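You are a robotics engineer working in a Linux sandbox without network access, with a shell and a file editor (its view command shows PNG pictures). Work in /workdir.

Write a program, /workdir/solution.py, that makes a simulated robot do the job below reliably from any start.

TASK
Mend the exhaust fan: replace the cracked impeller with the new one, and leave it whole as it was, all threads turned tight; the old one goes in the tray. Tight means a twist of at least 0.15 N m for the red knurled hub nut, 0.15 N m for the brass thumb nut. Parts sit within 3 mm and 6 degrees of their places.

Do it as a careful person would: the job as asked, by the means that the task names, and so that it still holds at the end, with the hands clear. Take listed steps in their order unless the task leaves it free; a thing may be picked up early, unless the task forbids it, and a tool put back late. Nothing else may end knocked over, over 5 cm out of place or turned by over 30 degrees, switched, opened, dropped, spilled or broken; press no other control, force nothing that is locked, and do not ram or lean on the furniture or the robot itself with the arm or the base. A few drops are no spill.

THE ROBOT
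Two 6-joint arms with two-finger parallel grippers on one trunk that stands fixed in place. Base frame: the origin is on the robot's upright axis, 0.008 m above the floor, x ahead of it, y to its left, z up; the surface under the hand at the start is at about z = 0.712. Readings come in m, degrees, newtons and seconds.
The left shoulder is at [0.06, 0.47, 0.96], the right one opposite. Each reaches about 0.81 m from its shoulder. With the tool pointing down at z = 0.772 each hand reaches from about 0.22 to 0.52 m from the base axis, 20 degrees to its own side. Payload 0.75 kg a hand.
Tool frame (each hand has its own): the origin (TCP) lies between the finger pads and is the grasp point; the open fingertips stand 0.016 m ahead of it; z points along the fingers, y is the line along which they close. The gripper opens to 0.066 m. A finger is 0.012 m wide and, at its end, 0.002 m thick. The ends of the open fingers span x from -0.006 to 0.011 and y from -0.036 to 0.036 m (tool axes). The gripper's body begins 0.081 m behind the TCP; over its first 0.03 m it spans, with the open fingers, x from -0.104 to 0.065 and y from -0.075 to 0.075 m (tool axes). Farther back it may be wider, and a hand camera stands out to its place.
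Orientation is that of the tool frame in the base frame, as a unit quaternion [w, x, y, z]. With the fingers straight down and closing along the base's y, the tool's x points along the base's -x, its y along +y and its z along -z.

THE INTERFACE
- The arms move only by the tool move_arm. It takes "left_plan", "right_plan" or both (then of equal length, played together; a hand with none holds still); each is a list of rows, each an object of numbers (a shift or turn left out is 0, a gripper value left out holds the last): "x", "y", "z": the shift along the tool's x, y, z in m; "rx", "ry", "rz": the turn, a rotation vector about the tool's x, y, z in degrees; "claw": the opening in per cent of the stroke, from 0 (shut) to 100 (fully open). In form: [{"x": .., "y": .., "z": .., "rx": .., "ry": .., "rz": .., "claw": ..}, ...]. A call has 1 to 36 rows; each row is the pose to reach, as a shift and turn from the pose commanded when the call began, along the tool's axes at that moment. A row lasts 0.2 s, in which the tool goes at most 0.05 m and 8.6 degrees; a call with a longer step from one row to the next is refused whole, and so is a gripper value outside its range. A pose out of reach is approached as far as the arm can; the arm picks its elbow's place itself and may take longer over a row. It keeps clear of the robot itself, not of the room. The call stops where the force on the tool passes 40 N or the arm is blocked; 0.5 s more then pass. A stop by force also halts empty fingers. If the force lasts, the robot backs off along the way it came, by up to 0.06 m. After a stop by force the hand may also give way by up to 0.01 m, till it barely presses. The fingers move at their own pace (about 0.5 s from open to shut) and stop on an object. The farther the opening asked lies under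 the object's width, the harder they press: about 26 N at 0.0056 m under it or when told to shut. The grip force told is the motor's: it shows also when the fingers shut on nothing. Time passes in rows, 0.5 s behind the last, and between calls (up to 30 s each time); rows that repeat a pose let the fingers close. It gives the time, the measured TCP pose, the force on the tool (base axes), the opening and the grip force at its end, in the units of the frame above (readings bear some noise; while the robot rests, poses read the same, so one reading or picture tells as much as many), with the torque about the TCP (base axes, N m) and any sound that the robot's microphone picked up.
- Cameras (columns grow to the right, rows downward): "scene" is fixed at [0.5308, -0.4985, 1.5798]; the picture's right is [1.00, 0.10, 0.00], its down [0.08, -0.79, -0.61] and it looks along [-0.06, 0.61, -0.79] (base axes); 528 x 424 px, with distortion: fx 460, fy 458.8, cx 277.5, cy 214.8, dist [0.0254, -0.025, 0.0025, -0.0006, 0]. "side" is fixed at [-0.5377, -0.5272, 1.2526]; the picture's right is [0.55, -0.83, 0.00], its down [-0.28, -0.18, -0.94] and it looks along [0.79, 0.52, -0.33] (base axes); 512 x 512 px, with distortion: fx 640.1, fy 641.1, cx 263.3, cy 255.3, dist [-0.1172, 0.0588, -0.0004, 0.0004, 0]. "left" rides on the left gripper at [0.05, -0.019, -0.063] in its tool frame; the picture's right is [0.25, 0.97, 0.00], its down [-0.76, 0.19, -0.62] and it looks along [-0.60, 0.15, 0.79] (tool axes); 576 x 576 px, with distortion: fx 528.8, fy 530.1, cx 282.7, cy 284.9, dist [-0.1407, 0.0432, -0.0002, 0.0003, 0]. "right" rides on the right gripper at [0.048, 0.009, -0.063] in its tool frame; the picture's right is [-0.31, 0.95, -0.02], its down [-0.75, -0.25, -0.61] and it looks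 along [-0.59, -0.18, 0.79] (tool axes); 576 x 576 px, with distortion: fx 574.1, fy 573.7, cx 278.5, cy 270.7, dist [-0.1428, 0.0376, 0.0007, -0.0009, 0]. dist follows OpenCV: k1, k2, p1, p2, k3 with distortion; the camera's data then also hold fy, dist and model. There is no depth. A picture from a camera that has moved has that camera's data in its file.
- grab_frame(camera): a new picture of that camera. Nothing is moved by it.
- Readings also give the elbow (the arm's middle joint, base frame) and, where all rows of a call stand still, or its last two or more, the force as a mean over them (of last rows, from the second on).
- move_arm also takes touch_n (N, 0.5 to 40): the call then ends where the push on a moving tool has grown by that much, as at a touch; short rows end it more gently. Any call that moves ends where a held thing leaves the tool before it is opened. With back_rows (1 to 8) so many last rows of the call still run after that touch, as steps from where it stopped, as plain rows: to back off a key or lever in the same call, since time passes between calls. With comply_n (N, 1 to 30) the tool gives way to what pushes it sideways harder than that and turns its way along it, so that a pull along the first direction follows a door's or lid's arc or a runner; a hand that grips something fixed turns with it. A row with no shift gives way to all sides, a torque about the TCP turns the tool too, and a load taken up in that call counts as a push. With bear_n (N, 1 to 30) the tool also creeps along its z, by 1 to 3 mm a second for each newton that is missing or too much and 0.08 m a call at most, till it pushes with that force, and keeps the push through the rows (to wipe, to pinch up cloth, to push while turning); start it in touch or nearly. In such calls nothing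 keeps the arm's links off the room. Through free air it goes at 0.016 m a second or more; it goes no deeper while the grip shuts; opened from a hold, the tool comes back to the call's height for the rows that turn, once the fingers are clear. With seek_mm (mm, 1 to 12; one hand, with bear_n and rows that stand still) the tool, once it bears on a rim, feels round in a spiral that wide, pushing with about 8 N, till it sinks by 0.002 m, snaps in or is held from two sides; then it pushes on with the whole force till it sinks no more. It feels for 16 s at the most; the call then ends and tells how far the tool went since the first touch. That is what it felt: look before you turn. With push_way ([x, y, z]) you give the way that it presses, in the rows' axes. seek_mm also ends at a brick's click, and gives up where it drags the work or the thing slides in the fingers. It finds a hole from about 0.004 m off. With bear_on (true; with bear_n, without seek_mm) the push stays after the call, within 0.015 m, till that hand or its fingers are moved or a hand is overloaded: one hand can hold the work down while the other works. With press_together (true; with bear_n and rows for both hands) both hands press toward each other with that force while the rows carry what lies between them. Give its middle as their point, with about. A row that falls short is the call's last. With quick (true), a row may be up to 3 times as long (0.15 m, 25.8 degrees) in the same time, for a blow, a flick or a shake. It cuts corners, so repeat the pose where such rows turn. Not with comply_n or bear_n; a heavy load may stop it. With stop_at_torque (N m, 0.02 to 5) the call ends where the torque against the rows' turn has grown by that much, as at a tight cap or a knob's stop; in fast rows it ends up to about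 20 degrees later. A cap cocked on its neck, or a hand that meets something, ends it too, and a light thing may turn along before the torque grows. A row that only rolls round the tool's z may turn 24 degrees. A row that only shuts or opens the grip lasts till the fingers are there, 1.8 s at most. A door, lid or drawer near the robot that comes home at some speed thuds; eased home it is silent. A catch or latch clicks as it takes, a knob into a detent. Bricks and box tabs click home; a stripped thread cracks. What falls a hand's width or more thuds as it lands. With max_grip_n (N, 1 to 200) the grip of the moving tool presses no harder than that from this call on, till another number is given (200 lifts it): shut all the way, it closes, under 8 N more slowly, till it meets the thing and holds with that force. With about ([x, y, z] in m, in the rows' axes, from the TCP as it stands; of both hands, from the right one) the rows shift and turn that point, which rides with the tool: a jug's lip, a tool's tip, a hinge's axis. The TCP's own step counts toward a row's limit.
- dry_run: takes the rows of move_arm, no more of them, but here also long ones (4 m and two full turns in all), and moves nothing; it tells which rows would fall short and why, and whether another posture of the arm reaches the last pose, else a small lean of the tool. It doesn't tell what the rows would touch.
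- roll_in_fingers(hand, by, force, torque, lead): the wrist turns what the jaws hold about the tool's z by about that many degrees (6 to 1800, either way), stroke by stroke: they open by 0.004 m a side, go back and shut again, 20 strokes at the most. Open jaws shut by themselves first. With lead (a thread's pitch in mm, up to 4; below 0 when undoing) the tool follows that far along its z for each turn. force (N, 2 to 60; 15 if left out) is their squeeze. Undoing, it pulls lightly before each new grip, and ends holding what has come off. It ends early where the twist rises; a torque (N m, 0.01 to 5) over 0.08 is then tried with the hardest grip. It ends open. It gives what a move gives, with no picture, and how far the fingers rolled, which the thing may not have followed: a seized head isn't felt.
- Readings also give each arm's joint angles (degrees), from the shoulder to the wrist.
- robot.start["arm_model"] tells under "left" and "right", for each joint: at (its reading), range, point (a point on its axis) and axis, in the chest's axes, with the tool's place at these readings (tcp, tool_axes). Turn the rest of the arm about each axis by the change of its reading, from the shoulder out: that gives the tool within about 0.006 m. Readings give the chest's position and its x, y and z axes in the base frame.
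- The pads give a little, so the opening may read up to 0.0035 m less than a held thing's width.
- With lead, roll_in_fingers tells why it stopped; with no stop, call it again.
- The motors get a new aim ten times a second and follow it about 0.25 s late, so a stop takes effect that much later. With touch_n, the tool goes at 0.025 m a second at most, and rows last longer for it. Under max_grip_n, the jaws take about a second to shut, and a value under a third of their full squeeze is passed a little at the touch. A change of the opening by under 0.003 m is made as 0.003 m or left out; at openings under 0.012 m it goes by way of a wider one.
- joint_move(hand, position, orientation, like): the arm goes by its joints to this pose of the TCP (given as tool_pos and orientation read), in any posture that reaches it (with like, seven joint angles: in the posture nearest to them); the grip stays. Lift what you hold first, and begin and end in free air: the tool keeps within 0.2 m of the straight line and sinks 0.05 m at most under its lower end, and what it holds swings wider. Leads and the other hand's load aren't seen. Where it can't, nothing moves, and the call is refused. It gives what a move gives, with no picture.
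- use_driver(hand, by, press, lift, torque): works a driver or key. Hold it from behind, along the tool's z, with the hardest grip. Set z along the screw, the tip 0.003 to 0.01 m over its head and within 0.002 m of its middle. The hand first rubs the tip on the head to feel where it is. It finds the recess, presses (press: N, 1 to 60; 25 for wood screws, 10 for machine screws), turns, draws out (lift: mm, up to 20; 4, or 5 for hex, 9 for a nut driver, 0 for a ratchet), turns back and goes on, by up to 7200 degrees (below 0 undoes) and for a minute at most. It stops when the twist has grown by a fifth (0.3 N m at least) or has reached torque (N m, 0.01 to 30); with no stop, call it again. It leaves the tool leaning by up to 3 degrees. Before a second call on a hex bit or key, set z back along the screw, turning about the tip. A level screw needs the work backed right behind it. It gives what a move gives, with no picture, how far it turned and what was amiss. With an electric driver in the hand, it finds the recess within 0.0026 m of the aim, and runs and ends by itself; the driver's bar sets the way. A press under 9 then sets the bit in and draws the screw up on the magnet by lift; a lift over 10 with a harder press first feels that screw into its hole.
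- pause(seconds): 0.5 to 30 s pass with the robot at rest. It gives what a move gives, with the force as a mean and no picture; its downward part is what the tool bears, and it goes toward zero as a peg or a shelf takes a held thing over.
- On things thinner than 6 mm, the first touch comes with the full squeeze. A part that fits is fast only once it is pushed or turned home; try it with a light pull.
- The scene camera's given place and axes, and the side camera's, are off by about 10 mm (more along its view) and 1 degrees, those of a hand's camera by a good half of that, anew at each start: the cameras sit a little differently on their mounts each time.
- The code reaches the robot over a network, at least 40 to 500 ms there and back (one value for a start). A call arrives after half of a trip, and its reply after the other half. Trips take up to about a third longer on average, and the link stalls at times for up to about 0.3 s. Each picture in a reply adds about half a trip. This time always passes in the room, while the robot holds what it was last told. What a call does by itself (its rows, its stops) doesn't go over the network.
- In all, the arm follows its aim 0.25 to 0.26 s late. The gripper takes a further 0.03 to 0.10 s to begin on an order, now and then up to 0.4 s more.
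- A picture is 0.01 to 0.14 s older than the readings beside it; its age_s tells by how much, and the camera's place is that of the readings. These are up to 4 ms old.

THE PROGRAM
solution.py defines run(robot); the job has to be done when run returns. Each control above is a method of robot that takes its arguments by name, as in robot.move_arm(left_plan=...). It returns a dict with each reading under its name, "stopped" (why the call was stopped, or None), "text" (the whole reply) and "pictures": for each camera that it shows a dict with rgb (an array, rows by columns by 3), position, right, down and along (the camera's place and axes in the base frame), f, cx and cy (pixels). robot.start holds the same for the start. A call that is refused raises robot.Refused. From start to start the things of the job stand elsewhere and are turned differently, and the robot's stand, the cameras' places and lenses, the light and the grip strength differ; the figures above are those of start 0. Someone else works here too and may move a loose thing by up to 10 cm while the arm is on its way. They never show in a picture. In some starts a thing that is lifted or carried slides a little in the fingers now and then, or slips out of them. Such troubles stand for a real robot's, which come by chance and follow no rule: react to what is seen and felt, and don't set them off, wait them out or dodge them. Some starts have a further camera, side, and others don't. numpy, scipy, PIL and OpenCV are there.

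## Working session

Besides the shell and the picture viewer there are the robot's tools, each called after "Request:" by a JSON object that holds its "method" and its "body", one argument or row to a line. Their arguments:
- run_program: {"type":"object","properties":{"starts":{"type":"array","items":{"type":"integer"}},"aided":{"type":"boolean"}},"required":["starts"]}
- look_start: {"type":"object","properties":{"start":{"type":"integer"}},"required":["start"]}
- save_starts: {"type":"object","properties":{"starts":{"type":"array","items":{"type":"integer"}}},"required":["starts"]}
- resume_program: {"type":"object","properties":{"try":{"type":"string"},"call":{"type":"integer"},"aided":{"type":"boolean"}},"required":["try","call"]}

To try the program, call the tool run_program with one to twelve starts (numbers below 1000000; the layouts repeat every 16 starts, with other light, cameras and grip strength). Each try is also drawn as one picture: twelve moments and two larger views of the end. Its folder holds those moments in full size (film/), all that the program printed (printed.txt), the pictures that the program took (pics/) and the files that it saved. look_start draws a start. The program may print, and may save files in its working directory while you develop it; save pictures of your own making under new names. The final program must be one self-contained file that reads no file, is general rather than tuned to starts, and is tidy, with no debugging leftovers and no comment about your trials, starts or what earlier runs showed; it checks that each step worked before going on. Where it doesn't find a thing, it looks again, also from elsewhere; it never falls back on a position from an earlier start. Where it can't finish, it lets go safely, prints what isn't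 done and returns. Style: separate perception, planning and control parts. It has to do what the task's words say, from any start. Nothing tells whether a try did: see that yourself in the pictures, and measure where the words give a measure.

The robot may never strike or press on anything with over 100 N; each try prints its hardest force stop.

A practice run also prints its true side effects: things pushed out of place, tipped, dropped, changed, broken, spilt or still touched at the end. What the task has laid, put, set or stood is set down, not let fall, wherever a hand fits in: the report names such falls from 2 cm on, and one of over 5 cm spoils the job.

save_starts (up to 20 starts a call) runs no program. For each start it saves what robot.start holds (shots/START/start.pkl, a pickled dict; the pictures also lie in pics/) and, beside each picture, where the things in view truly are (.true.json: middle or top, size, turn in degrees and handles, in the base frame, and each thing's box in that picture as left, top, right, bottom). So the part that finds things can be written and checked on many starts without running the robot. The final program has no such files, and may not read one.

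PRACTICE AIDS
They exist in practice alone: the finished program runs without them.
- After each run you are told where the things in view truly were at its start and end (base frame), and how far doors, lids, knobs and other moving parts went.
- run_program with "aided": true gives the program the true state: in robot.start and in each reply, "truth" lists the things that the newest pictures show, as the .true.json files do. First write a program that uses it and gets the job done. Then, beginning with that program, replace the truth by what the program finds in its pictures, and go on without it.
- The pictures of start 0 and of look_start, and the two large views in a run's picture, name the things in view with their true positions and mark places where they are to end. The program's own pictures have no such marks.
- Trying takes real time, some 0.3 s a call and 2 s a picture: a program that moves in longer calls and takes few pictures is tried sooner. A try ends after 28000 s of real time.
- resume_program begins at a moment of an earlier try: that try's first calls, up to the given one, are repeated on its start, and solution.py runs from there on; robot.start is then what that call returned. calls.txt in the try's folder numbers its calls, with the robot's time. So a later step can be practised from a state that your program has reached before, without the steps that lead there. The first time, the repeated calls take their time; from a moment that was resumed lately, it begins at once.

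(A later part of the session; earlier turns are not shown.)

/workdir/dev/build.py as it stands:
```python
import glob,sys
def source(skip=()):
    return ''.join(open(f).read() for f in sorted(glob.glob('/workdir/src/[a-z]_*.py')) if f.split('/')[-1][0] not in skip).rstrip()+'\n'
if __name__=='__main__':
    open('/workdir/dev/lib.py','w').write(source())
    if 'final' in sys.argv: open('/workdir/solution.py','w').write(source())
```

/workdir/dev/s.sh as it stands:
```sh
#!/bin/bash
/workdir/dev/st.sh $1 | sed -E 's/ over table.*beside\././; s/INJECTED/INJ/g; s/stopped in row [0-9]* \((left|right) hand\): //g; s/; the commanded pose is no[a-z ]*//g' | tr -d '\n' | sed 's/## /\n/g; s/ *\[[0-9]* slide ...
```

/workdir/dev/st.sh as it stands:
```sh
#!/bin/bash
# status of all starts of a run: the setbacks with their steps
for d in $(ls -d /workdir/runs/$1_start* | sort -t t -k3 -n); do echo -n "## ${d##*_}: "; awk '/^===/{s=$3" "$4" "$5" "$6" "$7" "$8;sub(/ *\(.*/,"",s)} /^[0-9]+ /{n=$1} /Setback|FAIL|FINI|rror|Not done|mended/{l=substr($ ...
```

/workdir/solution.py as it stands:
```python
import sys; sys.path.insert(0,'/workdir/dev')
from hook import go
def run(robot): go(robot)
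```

Request:
{"method": "run_program", "body": {
  "starts": [114,117,118,119,120,121,122,124,125,126,127,113],
  "aided": true
}}

```text
start 114: the program ran to its end; ended at 1815 s after 873 calls; force stops 0; side effects: none; picture: runs/041_start114/film.png
truly, at the start (base frame, m): new impeller middle [0.456, 0.018, 0.74], turned 78.0 degrees; brass collar middle [0.518, 0.178, 0.789], turned -106.0 degrees; wire guard middle [0.518, 0.178, 0.808], turned -61.0 degrees; red knurled hub nut middle [0.518, 0.178, 0.803], turned -106.0 degrees; brass thumb nut middle [0.471, 0.261, 0.795], turned -106.0 degrees; brass thumb nut middle [0.564, 0.096, 0.795], turned -106.0 degrees; cracked impeller middle [0.517, 0.175, 0.77], turned -106.0 degrees; fan scrap top [0.426, -0.207, 0.73], turned -99.0 degrees; green exhaust fan middle [0.518, 0.178, 0.765], turned -106.0 degrees; tray middle [0.426, -0.207, 0.736], turned -99.0 degrees
truly, at the end (base frame, m): new impeller middle [0.517, 0.182, 0.77], turned 38.0 degrees; brass collar middle [0.515, 0.181, 0.789], turned -101.0 degrees; wire guard middle [0.516, 0.18, 0.808], turned -60.0 degrees; red knurled hub nut middle [0.515, 0.18, 0.803], turned -112.0 degrees; brass thumb nut middle [0.468, 0.263, 0.795], turned -41.0 degrees; brass thumb nut middle [0.562, 0.098, 0.795], turned -139.0 degrees; cracked impeller middle [0.424, -0.208, 0.744], turned -128.0 degrees; fan scrap top [0.426, -0.207, 0.73], turned -99.0 degrees; tray middle [0.426, -0.207, 0.736], turned -99.0 degrees; lead's lamp holder middle [0.61, -0.453, 0.743], turned 119.0 degrees; lamp holder push bar middle [0.611, -0.456, 0.742], slid to -0.003 (shut -0.003, open 0.003); screw box middle [0.607, -0.313,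 0.744], turned -90.0 degrees; green exhaust fan middle [0.515, 0.18, 0.765], turned -105.0 degrees; holder box middle [0.637, -0.556, 0.758], turned -95.0 degrees; batten holder middle [0.605, -0.242, 0.746], turned -95.0 degrees; see-through carrier bag middle [0.632, -0.229, 0.785]
truly, parts that move: lamp holder push bar slides from -3 (shut) to 3 (open) mm: -3 at the start, -3 to -3 on the way, -3 at the end

start 117: the program ran to its end; ended at 1427 s after 854 calls; force stops 0; side effects: none; picture: runs/041_start117/film.png
truly, at the start (base frame, m): new impeller middle [0.439, -0.144, 0.726], turned -39.0 degrees; brass collar middle [0.482, 0.26, 0.776], turned -94.0 degrees; wire guard middle [0.482, 0.26, 0.794], turned -49.0 degrees; red knurled hub nut middle [0.482, 0.26, 0.79], turned -94.0 degrees; brass thumb nut middle [0.419, 0.333, 0.782], turned -94.0 degrees; brass thumb nut middle [0.544, 0.186, 0.782], turned -94.0 degrees; cracked impeller middle [0.481, 0.257, 0.756], turned -94.0 degrees; fan scrap top [0.442, 0.047, 0.715], turned -74.0 degrees; green exhaust fan middle [0.482, 0.26, 0.751], turned -94.0 degrees; tray middle [0.442, 0.047, 0.721], turned -74.0 degrees; exhaust fan leaflet middle [0.764, 0.415, 0.844], turned -85.0 degrees; batten holder middle [0.611, -0.082, 0.734], turned -90.0 degrees; see-through carrier bag middle [0.635, -0.135, 0.77]
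truly, at the end (base frame, m): new impeller middle [0.466, 0.263, 0.756], turned -20.0 degrees; brass collar middle [0.463, 0.265, 0.776], turned -96.0 degrees; wire guard middle [0.464, 0.264, 0.794], turned -47.0 degrees; red knurled hub nut middle [0.463, 0.265, 0.79], turned -139.0 degrees; brass thumb nut middle [0.398, 0.336, 0.782], turned 81.0 degrees; brass thumb nut middle [0.528, 0.194, 0.782], turned -83.0 degrees; cracked impeller middle [0.441, 0.046, 0.73], turned -109.0 degrees; fan scrap top [0.442, 0.047, 0.715], turned -74.0 degrees; green exhaust fan middle [0.463, 0.265, 0.751], turned -92.0 degrees; lead's lamp holder middle [0.617, -0.353, 0.728], turned 143.0 degrees; lamp holder push bar middle [0.619, -0.355, 0.728], slid to -0.003 (shut -0.003, open 0.003); holder box middle [0.673, -0.46, 0.745], turned -90.0 degrees
truly, parts that move: lamp holder push bar slides from -3 (shut) to 3 (open) mm: -3 at the start, -3 to -3 on the way, -3 at the end

start 118: the program ran to its end; ended at 1594 s after 800 calls; force stops 0; side effects: none; picture: runs/041_start118/film.png
truly, at the start (base frame, m): new impeller middle [0.318, -0.097, 0.74], turned -44.0 degrees; brass collar middle [0.36, 0.306, 0.79], turned -87.0 degrees; wire guard middle [0.36, 0.306, 0.809], turned -42.0 degrees; red knurled hub nut middle [0.36, 0.306, 0.805], turned -87.0 degrees; brass thumb nut middle [0.287, 0.372, 0.797], turned -87.0 degrees; brass thumb nut middle [0.432, 0.24, 0.797], turned -87.0 degrees; cracked impeller middle [0.36, 0.303, 0.771], turned -87.0 degrees; fan scrap top [0.327, 0.106, 0.729], turned -78.0 degrees; green exhaust fan middle [0.36, 0.306, 0.765], turned -87.0 degrees; tray middle [0.327, 0.106, 0.734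], turned -78.0 degrees; exhaust fan leaflet middle [0.651, 0.478, 0.858], turned -82.0 degrees; batten holder middle [0.513, -0.011, 0.747], turned -88.0 degrees; see-through carrier bag middle [0.539, -0.063, 0.783]; batten holder middle [0.514, -0.08, 0.747], turned -88.0 degrees; wide yellow tape roll middle [0.554, 0.059, 0.758], turned -88.0 degrees; screw box middle [0.525, -0.151, 0.743], turned -83.0 degrees
truly, at the end (base frame, m): new impeller middle [0.352, 0.312, 0.771], turned -16.0 degrees; brass collar middle [0.349, 0.313, 0.79], turned -98.0 degrees; wire guard middle [0.349, 0.314, 0.809], turned -42.0 degrees; red knurled hub nut middle [0.348, 0.313, 0.805], turned -71.0 degrees; brass thumb nut middle [0.276, 0.379, 0.797], turned -162.0 degrees; brass thumb nut middle [0.421, 0.247, 0.797], turned -39.0 degrees; cracked impeller middle [0.325, 0.107, 0.743], turned -100.0 degrees; fan scrap top [0.327, 0.106, 0.729], turned -78.0 degrees; green exhaust fan middle [0.348, 0.313, 0.765], turned -87.0 degrees; holder box middle [0.588, -0.387, 0.759], turned -88.0 degrees; exhaust fan leaflet middle [0.651, 0.478, 0.858], turned -82.0 degrees; fan plate box middle [0.616, -0.508, 0.781], turned -38.0 degrees; white cable coil middle [0.614, -0.512, 0.746], turned -88.0 degrees; tray middle [0.327, 0.106, 0.734], turned -78.0 degrees; white carrier bag middle [0.703, -0.444, 0.79]; screw box middle [0.525, -0.151, 0.743], turned -83.0 degrees
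truly, parts that move: lamp holder push bar slides from -3 (shut) to 3 (open) mm: -3 at the start, -3 to -3 on the way, -3 at the end

start 119: the program ran to its end; ended at 1456 s after 881 calls; force stops 0; side effects: none; picture: runs/041_start119/film.png
truly, at the start (base frame, m): new impeller middle [0.298, -0.027, 0.724], turned 65.0 degrees; brass collar middle [0.36, 0.172, 0.773], turned -83.0 degrees; wire guard middle [0.36, 0.172, 0.792], turned -38.0 degrees; red knurled hub nut middle [0.36, 0.172, 0.787], turned -83.0 degrees; brass thumb nut middle [0.285, 0.23, 0.779], turned -83.0 degrees; brass thumb nut middle [0.434, 0.114, 0.779], turned -83.0 degrees; cracked impeller middle [0.36, 0.169, 0.754], turned -83.0 degrees; fan scrap top [0.234, -0.183, 0.715], turned -117.0 degrees; wide yellow tape roll middle [0.494, -0.097, 0.739], turned -97.0 degrees; see-through carrier bag middle [0.459, -0.215, 0.769]; batten holder middle [0.442, -0.159, 0.731], turned -97.0 degrees; green exhaust fan middle [0.36, 0.172, 0.749], turned -83.0 degrees; tray middle [0.234, -0.183, 0.721], turned -117.0 degrees; ceiling rose middle [0.522, -0.213, 0.765], turned -97.0 degrees; batten holder middle [0.432, -0.228, 0.731], turned -97.0 degrees; ceiling rose middle [0.548, -0.147, 0.727], turned -97.0 degrees
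truly, at the end (base frame, m): new impeller middle [0.354, 0.176, 0.754], turned 138.0 degrees; brass collar middle [0.356, 0.174, 0.773], turned -70.0 degrees; wire guard middle [0.357, 0.174, 0.792], turned -39.0 degrees; red knurled hub nut middle [0.356, 0.174, 0.787], turned 38.0 degrees; brass thumb nut middle [0.282, 0.233, 0.779], turned 19.0 degrees; brass thumb nut middle [0.429, 0.115, 0.779], turned 115.0 degrees; cracked impeller middle [0.24, -0.182, 0.729], turned -47.0 degrees; fan scrap top [0.234, -0.183, 0.715], turned -117.0 degrees; lead's lamp holder middle [0.421, -0.425, 0.727], turned 112.0 degrees; lamp holder push bar middle [0.422, -0.428, 0.727], slid to -0.003 (shut -0.003, open 0.003); holder box middle [0.456, -0.543, 0.742], turned -97.0 degrees; screw box middle [0.431, -0.299, 0.727], turned -92.0 degrees; green lead middle [0.594, -0.415, 0.766]; drill bit box middle [0.561, -0.4, 0.734], turned -97.0 degrees; see-through carrier bag middle [0.459, -0.215, 0.769]; batten holder middle [0.432, -0.228, 0.731], turned -97.0 degrees
truly, parts that move: lamp holder push bar slides from -3 (shut) to 3 (open) mm: -3 at the start, -3 to -3 on the way, -3 at the end

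start 120: the program ran to its end; ended at 1478 s after 838 calls; force stops 0; side effects: none; picture: runs/041_start120/film.png
truly, at the start (base frame, m): new impeller middle [0.361, -0.174, 0.738], turned 69.0 degrees; brass collar middle [0.419, 0.17, 0.787], turned -72.0 degrees; wire guard middle [0.419, 0.17, 0.805], turned -27.0 degrees; red knurled hub nut middle [0.419, 0.17, 0.8], turned -72.0 degrees; brass thumb nut middle [0.337, 0.213, 0.793], turned -72.0 degrees; brass thumb nut middle [0.502, 0.128, 0.793], turned -72.0 degrees; cracked impeller middle [0.42, 0.168, 0.768], turned -72.0 degrees; fan scrap top [0.378, -0.039, 0.728], turned -89.0 degrees; tray middle [0.378, -0.039, 0.734], turned -89.0 degrees; green exhaust fan middle [0.419, 0.17, 0.763], turned -72.0 degrees; batten holder middle [0.56, -0.142, 0.747], turned -90.0 degrees; see-through carrier bag middle [0.584, -0.195, 0.783]; wide yellow tape roll middle [0.604, -0.074, 0.753], turned -90.0 degrees; batten holder middle [0.558, -0.211, 0.747], turned -90.0 degrees; ceiling rose middle [0.646, -0.186, 0.779], turned -90.0 degrees; screw box middle [0.566, -0.282, 0.741], turned -85.0 degrees
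truly, at the end (base frame, m): new impeller middle [0.409, 0.18, 0.768], turned 70.0 degrees; brass collar middle [0.407, 0.177, 0.787], turned -63.0 degrees; wire guard middle [0.408, 0.177, 0.805], turned -28.0 degrees; red knurled hub nut middle [0.408, 0.177, 0.8], turned -87.0 degrees; brass thumb nut middle [0.326, 0.221, 0.793], turned 26.0 degrees; brass thumb nut middle [0.489, 0.133, 0.793], turned -170.0 degrees; cracked impeller middle [0.382, -0.045, 0.742], turned -119.0 degrees; fan scrap top [0.378, -0.039, 0.728], turned -89.0 degrees; lead's lamp holder middle [0.575, -0.412, 0.742], turned 123.0 degrees; lamp holder push bar middle [0.576, -0.415, 0.741], slid to -0.003 (shut -0.003, open 0.003); green exhaust fan middle [0.408, 0.177, 0.763], turned -73.0 degrees; screw box middle [0.566, -0.282, 0.741], turned -85.0 degrees; holder box middle [0.62, -0.521, 0.757], turned -90.0 degrees; batten holder middle [0.558, -0.211, 0.747], turned -90.0 degrees; see-through carrier bag middle [0.584, -0.195, 0.783]
truly, parts that move: lamp holder push bar slides from -3 (shut) to 3 (open) mm: -3 at the start, -3 to -3 on the way, -3 at the end

start 121: the program ran to its end; ended at 1456 s after 836 calls; force stops 0; side effects: none; picture: runs/041_start121/film.png
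truly, at the start (base frame, m): new impeller middle [0.308, -0.063, 0.736], turned -103.0 degrees; brass collar middle [0.386, 0.152, 0.786], turned -102.0 degrees; wire guard middle [0.386, 0.152, 0.804], turned -57.0 degrees; red knurled hub nut middle [0.386, 0.152, 0.8], turned -102.0 degrees; brass thumb nut middle [0.334, 0.232, 0.792], turned -102.0 degrees; brass thumb nut middle [0.438, 0.072, 0.792], turned -102.0 degrees; cracked impeller middle [0.386, 0.149, 0.767], turned -102.0 degrees; fan scrap top [0.253, -0.239, 0.726], turned -118.0 degrees; wide yellow tape roll middle [0.497, -0.152, 0.754], turned -103.0 degrees; batten holder middle [0.44, -0.206, 0.743], turned -103.0 degrees; see-through carrier bag middle [0.451, -0.263, 0.778]; green exhaust fan middle [0.386, 0.152, 0.761], turned -102.0 degrees; tray middle [0.253, -0.239, 0.731], turned -118.0 degrees; batten holder middle [0.423, -0.273, 0.743], turned -103.0 degrees; ceiling rose middle [0.514, -0.269, 0.778], turned -103.0 degrees; ceiling rose middle [0.546, -0.205, 0.738], turned -103.0 degrees
truly, at the end (base frame, m): new impeller middle [0.376, 0.161, 0.767], turned -102.0 degrees; brass collar middle [0.377, 0.164, 0.786], turned -113.0 degrees; wire guard middle [0.377, 0.165, 0.804], turned -56.0 degrees; red knurled hub nut middle [0.377, 0.164, 0.8], turned -143.0 degrees; brass thumb nut middle [0.323, 0.243, 0.792], turned -67.0 degrees; brass thumb nut middle [0.431, 0.085, 0.792], turned 104.0 degrees; cracked impeller middle [0.253, -0.242, 0.74], turned -108.0 degrees; fan scrap top [0.253, -0.239, 0.726], turned -118.0 degrees; lead's lamp holder middle [0.376, -0.465, 0.739], turned 131.0 degrees; lamp holder push bar middle [0.377, -0.468, 0.739], slid to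 -0.003 (shut -0.003, open 0.003); screw box middle [0.415, -0.344, 0.739], turned -97.0 degrees; holder box middle [0.414, -0.589, 0.754], turned -103.0 degrees; see-through carrier bag middle [0.451, -0.263, 0.778]; green lead middle [0.561, -0.478, 0.776]; batten holder middle [0.423, -0.273, 0.743], turned -103.0 degrees; drill bit box middle [0.533, -0.458, 0.746], turned -103.0 degrees
truly, parts that move: lamp holder push bar slides from -3 (shut) to 3 (open) mm: -3 at the start, -3 to -3 on the way, -3 at the end

start 122: the program ran to its end; ended at 1660 s after 789 calls; force stops 0; side effects: none; picture: runs/041_start122/film.png
truly, at the start (base frame, m): new impeller middle [0.277, -0.03, 0.745], turned -116.0 degrees; brass collar middle [0.389, 0.168, 0.796], turned -98.0 degrees; wire guard middle [0.389, 0.168, 0.815], turned -53.0 degrees; red knurled hub nut middle [0.389, 0.168, 0.81], turned -98.0 degrees; brass thumb nut middle [0.329, 0.246, 0.802], turned -98.0 degrees; brass thumb nut middle [0.449, 0.089, 0.802], turned -98.0 degrees; cracked impeller middle [0.389, 0.165, 0.776], turned -98.0 degrees; fan scrap top [0.264, -0.193, 0.734], turned -97.0 degrees; green exhaust fan middle [0.389, 0.168, 0.77], turned -98.0 degrees; tray middle [0.264, -0.193, 0.739], turned -97.0 degrees; wide yellow tape roll middle [0.512, -0.113, 0.76], turned -102.0 degrees; see-through carrier bag middle [0.469, -0.227, 0.788]; batten holder middle [0.456, -0.17, 0.75], turned -101.0 degrees; batten holder middle [0.44, -0.238, 0.75], turned -101.0 degrees; ceiling rose middle [0.532, -0.23, 0.786], turned -101.0 degrees; exhaust fan leaflet middle [0.774, 0.171, 0.862], turned -114.0 degrees
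truly, at the end (base frame, m): new impeller middle [0.38, 0.175, 0.776], turned -99.0 degrees; brass collar middle [0.381, 0.179, 0.796], turned -112.0 degrees; wire guard middle [0.381, 0.179, 0.815], turned -52.0 degrees; red knurled hub nut middle [0.38, 0.179, 0.81], turned 128.0 degrees; brass thumb nut middle [0.319, 0.256, 0.802], turned 153.0 degrees; brass thumb nut middle [0.441, 0.101, 0.802], turned -53.0 degrees; cracked impeller middle [0.26, -0.194, 0.748], turned -170.0 degrees; fan scrap top [0.264, -0.193, 0.734], turned -97.0 degrees; lead's lamp holder middle [0.466, -0.412, 0.747], turned 92.0 degrees; lamp holder push bar middle [0.465, -0.415, 0.746], slid to -0.003 (shut -0.003, open 0.003); holder box middle [0.441, -0.554, 0.761], turned -101.0 degrees; screw box middle [0.434, -0.309, 0.747], turned -96.0 degrees; green lead middle [0.585, -0.43, 0.784]; drill bit box middle [0.556, -0.419, 0.754], turned -101.0 degrees; see-through carrier bag middle [0.469, -0.227, 0.788]; batten holder middle [0.44, -0.238, 0.75], turned -101.0 degrees
truly, parts that move: lamp holder push bar slides from -3 (shut) to 3 (open) mm: -3 at the start, -3 to -3 on the way, -3 at the end

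start 124: the program ran to its end; ended at 1468 s after 850 calls; force stops 0; side effects: none; picture: runs/041_start124/film.png
truly, at the start (base frame, m): new impeller middle [0.35, 0.071, 0.727], turned 52.0 degrees; brass collar middle [0.389, 0.25, 0.776], turned -82.0 degrees; wire guard middle [0.389, 0.25, 0.795], turned -37.0 degrees; red knurled hub nut middle [0.389, 0.25, 0.79], turned -82.0 degrees; brass thumb nut middle [0.312, 0.308, 0.782], turned -82.0 degrees; brass thumb nut middle [0.466, 0.192, 0.782], turned -82.0 degrees; cracked impeller middle [0.389, 0.247, 0.757], turned -82.0 degrees; fan scrap top [0.377, -0.1, 0.716], turned -104.0 degrees; tray middle [0.377, -0.1, 0.722], turned -104.0 degrees; green exhaust fan middle [0.389, 0.25, 0.751], turned -82.0 degrees; see-through carrier bag middle [0.575, -0.1, 0.771]; batten holder middle [0.549, -0.048, 0.733], turned -88.0 degrees; wide yellow tape roll middle [0.59, 0.021, 0.743], turned -88.0 degrees; batten holder middle [0.55, -0.117, 0.733], turned -88.0 degrees; ceiling rose middle [0.637, -0.088, 0.766], turned -88.0 degrees; screw box middle [0.561, -0.188, 0.731], turned -83.0 degrees
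truly, at the end (base frame, m): new impeller middle [0.386, 0.256, 0.757], turned 61.0 degrees; brass collar middle [0.385, 0.253, 0.776], turned -83.0 degrees; wire guard middle [0.385, 0.253, 0.795], turned -37.0 degrees; red knurled hub nut middle [0.384, 0.254, 0.791], turned 178.0 degrees; brass thumb nut middle [0.308, 0.311, 0.782], turned -158.0 degrees; brass thumb nut middle [0.461, 0.196, 0.782], turned -48.0 degrees; cracked impeller middle [0.382, -0.105, 0.73], turned -43.0 degrees; fan scrap top [0.377, -0.1, 0.716], turned -104.0 degrees; green exhaust fan middle [0.384, 0.254, 0.751], turned -82.0 degrees; lead's lamp holder middle [0.54, -0.334, 0.729], turned 138.0 degrees; lamp holder push bar middle [0.542, -0.337, 0.729], slid to -0.003 (shut -0.003, open 0.003); holder box middle [0.625, -0.424, 0.744], turned -88.0 degrees; fan plate box middle [0.65, -0.549, 0.768], turned -41.0 degrees; exhaust fan leaflet middle [0.712, 0.334, 0.845], turned -103.0 degrees; screw box middle [0.561, -0.188, 0.731], turned -83.0 degrees; white cable coil middle [0.652, -0.551, 0.733], turned -89.0 degrees
truly, parts that move: lamp holder push bar slides from -3 (shut) to 3 (open) mm: -3 at the start, -3 to -3 on the way, -3 at the end

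start 125: the program ran to its end; ended at 1495 s after 821 calls; force stops 0; side effects: none; picture: runs/041_start125/film.png
truly, at the start (base frame, m): new impeller middle [0.414, 0.111, 0.731], turned -83.0 degrees; brass collar middle [0.457, 0.3, 0.78], turned -73.0 degrees; wire guard middle [0.457, 0.3, 0.798], turned -28.0 degrees; red knurled hub nut middle [0.457, 0.3, 0.794], turned -73.0 degrees; brass thumb nut middle [0.373, 0.344, 0.786], turned -73.0 degrees; brass thumb nut middle [0.54, 0.255, 0.786], turned -73.0 degrees; cracked impeller middle [0.458, 0.297, 0.761], turned -73.0 degrees; fan scrap top [0.441, -0.054, 0.721], turned -85.0 degrees; green exhaust fan middle [0.457, 0.3, 0.755], turned -73.0 degrees; tray middle [0.441, -0.054, 0.727], turned -85.0 degrees; exhaust fan leaflet middle [0.712, 0.463, 0.849], turned -85.0 degrees; batten holder middle [0.616, -0.011, 0.737], turned -84.0 degrees; see-through carrier bag middle [0.644, -0.062, 0.775]; batten holder middle [0.621, -0.08, 0.737], turned -84.0 degrees; wide yellow tape roll middle [0.652, 0.061, 0.747], turned -84.0 degrees
truly, at the end (base frame, m): new impeller middle [0.444, 0.301, 0.761], turned -74.0 degrees; brass collar middle [0.443, 0.304, 0.78], turned -77.0 degrees; wire guard middle [0.444, 0.304, 0.798], turned -28.0 degrees; red knurled hub nut middle [0.443, 0.304, 0.794], turned 15.0 degrees; brass thumb nut middle [0.359, 0.348, 0.786], turned -172.0 degrees; brass thumb nut middle [0.527, 0.26, 0.786], turned 8.0 degrees; cracked impeller middle [0.442, -0.06, 0.735], turned -109.0 degrees; fan scrap top [0.441, -0.054, 0.721], turned -85.0 degrees; green exhaust fan middle [0.443, 0.304, 0.755], turned -73.0 degrees; exhaust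 fan leaflet middle [0.712, 0.463, 0.849], turned -85.0 degrees

start 126: the program ran to its end; ended at 1537 s after 873 calls; force stops 0; side effects: none; picture: runs/041_start126/film.png
truly, at the start (base frame, m): new impeller middle [0.457, -0.009, 0.734], turned -110.0 degrees; brass collar middle [0.5, 0.154, 0.783], turned -119.0 degrees; wire guard middle [0.5, 0.154, 0.801], turned -74.0 degrees; red knurled hub nut middle [0.5, 0.154, 0.797], turned -119.0 degrees; brass thumb nut middle [0.474, 0.244, 0.789], turned -119.0 degrees; brass thumb nut middle [0.527, 0.063, 0.789], turned -119.0 degrees; cracked impeller middle [0.499, 0.151, 0.764], turned -119.0 degrees; fan scrap top [0.336, -0.172, 0.723], turned -104.0 degrees; tray middle [0.336, -0.172, 0.729], turned -104.0 degrees; green exhaust fan middle [0.5, 0.154, 0.758], turned -119.0 degrees; batten holder middle [0.552, -0.201, 0.742], turned -102.0 degrees; see-through carrier bag middle [0.564, -0.258, 0.778]; wide yellow tape roll middle [0.609, -0.145, 0.749], turned -103.0 degrees; batten holder middle [0.535, -0.268, 0.742], turned -102.0 degrees; ceiling rose middle [0.627, -0.263, 0.772], turned -102.0 degrees; screw box middle [0.528, -0.339, 0.737], turned -97.0 degrees
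truly, at the end (base frame, m): new impeller middle [0.497, 0.154, 0.764], turned -124.0 degrees; brass collar middle [0.499, 0.156, 0.783], turned -117.0 degrees; wire guard middle [0.499, 0.156, 0.801], turned -73.0 degrees; red knurled hub nut middle [0.499, 0.156, 0.797], turned 11.0 degrees; brass thumb nut middle [0.471, 0.247, 0.789], turned -21.0 degrees; brass thumb nut middle [0.526, 0.066, 0.789], turned -127.0 degrees; cracked impeller middle [0.334, -0.174, 0.738], turned -123.0 degrees; fan scrap top [0.336, -0.172, 0.723], turned -104.0 degrees; lead's lamp holder middle [0.476, -0.477, 0.737], turned 108.0 degrees; lamp holder push bar middle [0.477, -0.48, 0.736], slid to -0.003 (shut -0.003, open 0.003); screw box middle [0.528, -0.339, 0.737], turned -97.0 degrees; holder box middle [0.529, -0.584, 0.754], turned -102.0 degrees; batten holder middle [0.535, -0.268, 0.742], turned -102.0 degrees; tray middle [0.336, -0.172, 0.729], turned -104.0 degrees; see-through carrier bag middle [0.564, -0.258, 0.778]; ceiling rose middle [0.627, -0.263, 0.772], turned -102.0 degrees
truly, parts that move: lamp holder push bar slides from -3 (shut) to 3 (open) mm: -3 at the start, -3 to -3 on the way, -3 at the end

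start 127: the program ran to its end; ended at 1489 s after 862 calls; force stops 0; side effects: none; picture: runs/041_start127/film.png
truly, at the start (base frame, m): new impeller middle [0.278, -0.241, 0.738], turned -153.0 degrees; brass collar middle [0.438, 0.153, 0.789], turned -91.0 degrees; wire guard middle [0.438, 0.153, 0.808], turned -46.0 degrees; red knurled hub nut middle [0.438, 0.153, 0.803], turned -91.0 degrees; brass thumb nut middle [0.37, 0.223, 0.795], turned -91.0 degrees; brass thumb nut middle [0.506, 0.084, 0.795], turned -91.0 degrees; cracked impeller middle [0.438, 0.15, 0.769], turned -91.0 degrees; fan scrap top [0.382, -0.05, 0.728], turned -81.0 degrees; tray middle [0.382, -0.05, 0.733], turned -81.0 degrees; green exhaust fan middle [0.438, 0.153, 0.764], turned -91.0 degrees; batten holder middle [0.513, -0.216, 0.745], turned -102.0 degrees; wide yellow tape roll middle [0.569, -0.158, 0.754], turned -102.0 degrees; see-through carrier bag middle [0.525, -0.272, 0.781]; batten holder middle [0.497, -0.283, 0.745], turned -102.0 degrees; ceiling rose middle [0.589, -0.276, 0.776], turned -102.0 degrees; screw box middle [0.491, -0.354, 0.741], turned -97.0 degrees
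truly, at the end (base frame, m): new impeller middle [0.431, 0.154, 0.769], turned -162.0 degrees; brass collar middle [0.434, 0.155, 0.789], turned -111.0 degrees; wire guard middle [0.434, 0.155, 0.808], turned -46.0 degrees; red knurled hub nut middle [0.434, 0.155, 0.803], turned -119.0 degrees; brass thumb nut middle [0.367, 0.225, 0.795], turned -2.0 degrees; brass thumb nut middle [0.501, 0.085, 0.795], turned -160.0 degrees; cracked impeller middle [0.382, -0.053, 0.742], turned -113.0 degrees; fan scrap top [0.382, -0.05, 0.728], turned -81.0 degrees; lead's lamp holder middle [0.46, -0.453, 0.741], turned 140.0 degrees; lamp holder push bar middle [0.462, -0.456, 0.74], slid to -0.003 (shut -0.003, open 0.003); screw box middle [0.491, -0.354, 0.741], turned -97.0 degrees; holder box middle [0.496, -0.599, 0.759], turned -102.0 degrees; batten holder middle [0.497, -0.283, 0.745], turned -102.0 degrees; see-through carrier bag middle [0.525, -0.272, 0.781]; ceiling rose middle [0.589, -0.276, 0.776], turned -102.0 degrees; drill bit box middle [0.612, -0.465, 0.748], turned -102.0 degrees
truly, parts that move: lamp holder push bar slides from -3 (shut) to 3 (open) mm: -3 at the start, -3 to -3 on the way, -3 at the end

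start 113: the program ran to its end; ended at 1561 s after 785 calls; force stops 0; side effects: none; picture: runs/041_start113/film.png
truly, at the start (base frame, m): new impeller middle [0.438, 0.075, 0.736], turned 19.0 degrees; brass collar middle [0.44, 0.273, 0.787], turned -83.0 degrees; wire guard middle [0.44, 0.273, 0.807], turned -38.0 degrees; red knurled hub nut middle [0.44, 0.273, 0.802], turned -83.0 degrees; brass thumb nut middle [0.362, 0.334, 0.794], turned -83.0 degrees; brass thumb nut middle [0.517, 0.212, 0.794], turned -83.0 degrees; cracked impeller middle [0.44, 0.27, 0.768], turned -83.0 degrees; fan scrap top [0.447, -0.086, 0.726], turned -102.0 degrees; green exhaust fan middle [0.44, 0.273, 0.762], turned -83.0 degrees; tray middle [0.447, -0.086, 0.732], turned -102.0 degrees; exhaust fan leaflet middle [0.744, 0.418, 0.854], turned -81.0 degrees; batten holder middle [0.61, -0.028, 0.744], turned -84.0 degrees
truly, at the end (base frame, m): new impeller middle [0.427, 0.281, 0.768], turned 62.0 degrees; brass collar middle [0.427, 0.278, 0.787], turned -114.0 degrees; wire guard middle [0.426, 0.278, 0.807], turned -36.0 degrees; red knurled hub nut middle [0.426, 0.278, 0.802], turned 27.0 degrees; brass thumb nut middle [0.347, 0.336, 0.794], turned 31.0 degrees; brass thumb nut middle [0.506, 0.22, 0.794], turned 148.0 degrees; cracked impeller middle [0.448, -0.085, 0.74], turned -121.0 degrees; fan scrap top [0.447, -0.086, 0.726], turned -102.0 degrees; green exhaust fan middle [0.426, 0.278, 0.762], turned -81.0 degrees
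truly, parts that move: lamp holder push bar slides from -3 (shut) to 3 (open) mm: -3 at the start, -3 to -3 on the way, -3 at the end
```

```bash
cd /workdir && dev/s.sh 041; cat runs/041*/calls.log | grep -o "\['.*" | sed -E 's/[0-9.]+/N/g' | cut -c1-120 | sort | uniq -c; python dev/build.py final; cp solution.py /tmp/final_042.py; awk 'length>100' solution.py | wc -l; python -m pyflakes solution.py 2>&1 | head; grep -n "open(\|import \|truth" solution.py | grep -v "arm.open\|def open"
```

```text
start113: OK
start114: OK
start117: OK
start118: OK
start119: OK
start120: OK
start121:   [553 fit the guard] @557 the guard is not where it was. OK
start122: OK
start124:   [560 fit the far thumb nut] @581 the far thumb nut sits askew in the fingers. OK
start125: OK
start126: OK
start127:   [440 fit the collar] @452 the held thing left the tool OK
      1 ['heard: thud', 'stopped in row N (left hand): the held thing left the tool; the commanded pose is now the measured one'
0
python3.13: No module named pyflakes
10:from collections import namedtuple
11:from contextlib import contextmanager, suppress
12:from copy import copy
13:from functools import cached_property, partial
14:from itertools import combinations, product, takewhile
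16:import cv2
17:import numpy as np
18:from scipy.optimize import least_squares
19:from scipy.spatial.transform import Rotation
```

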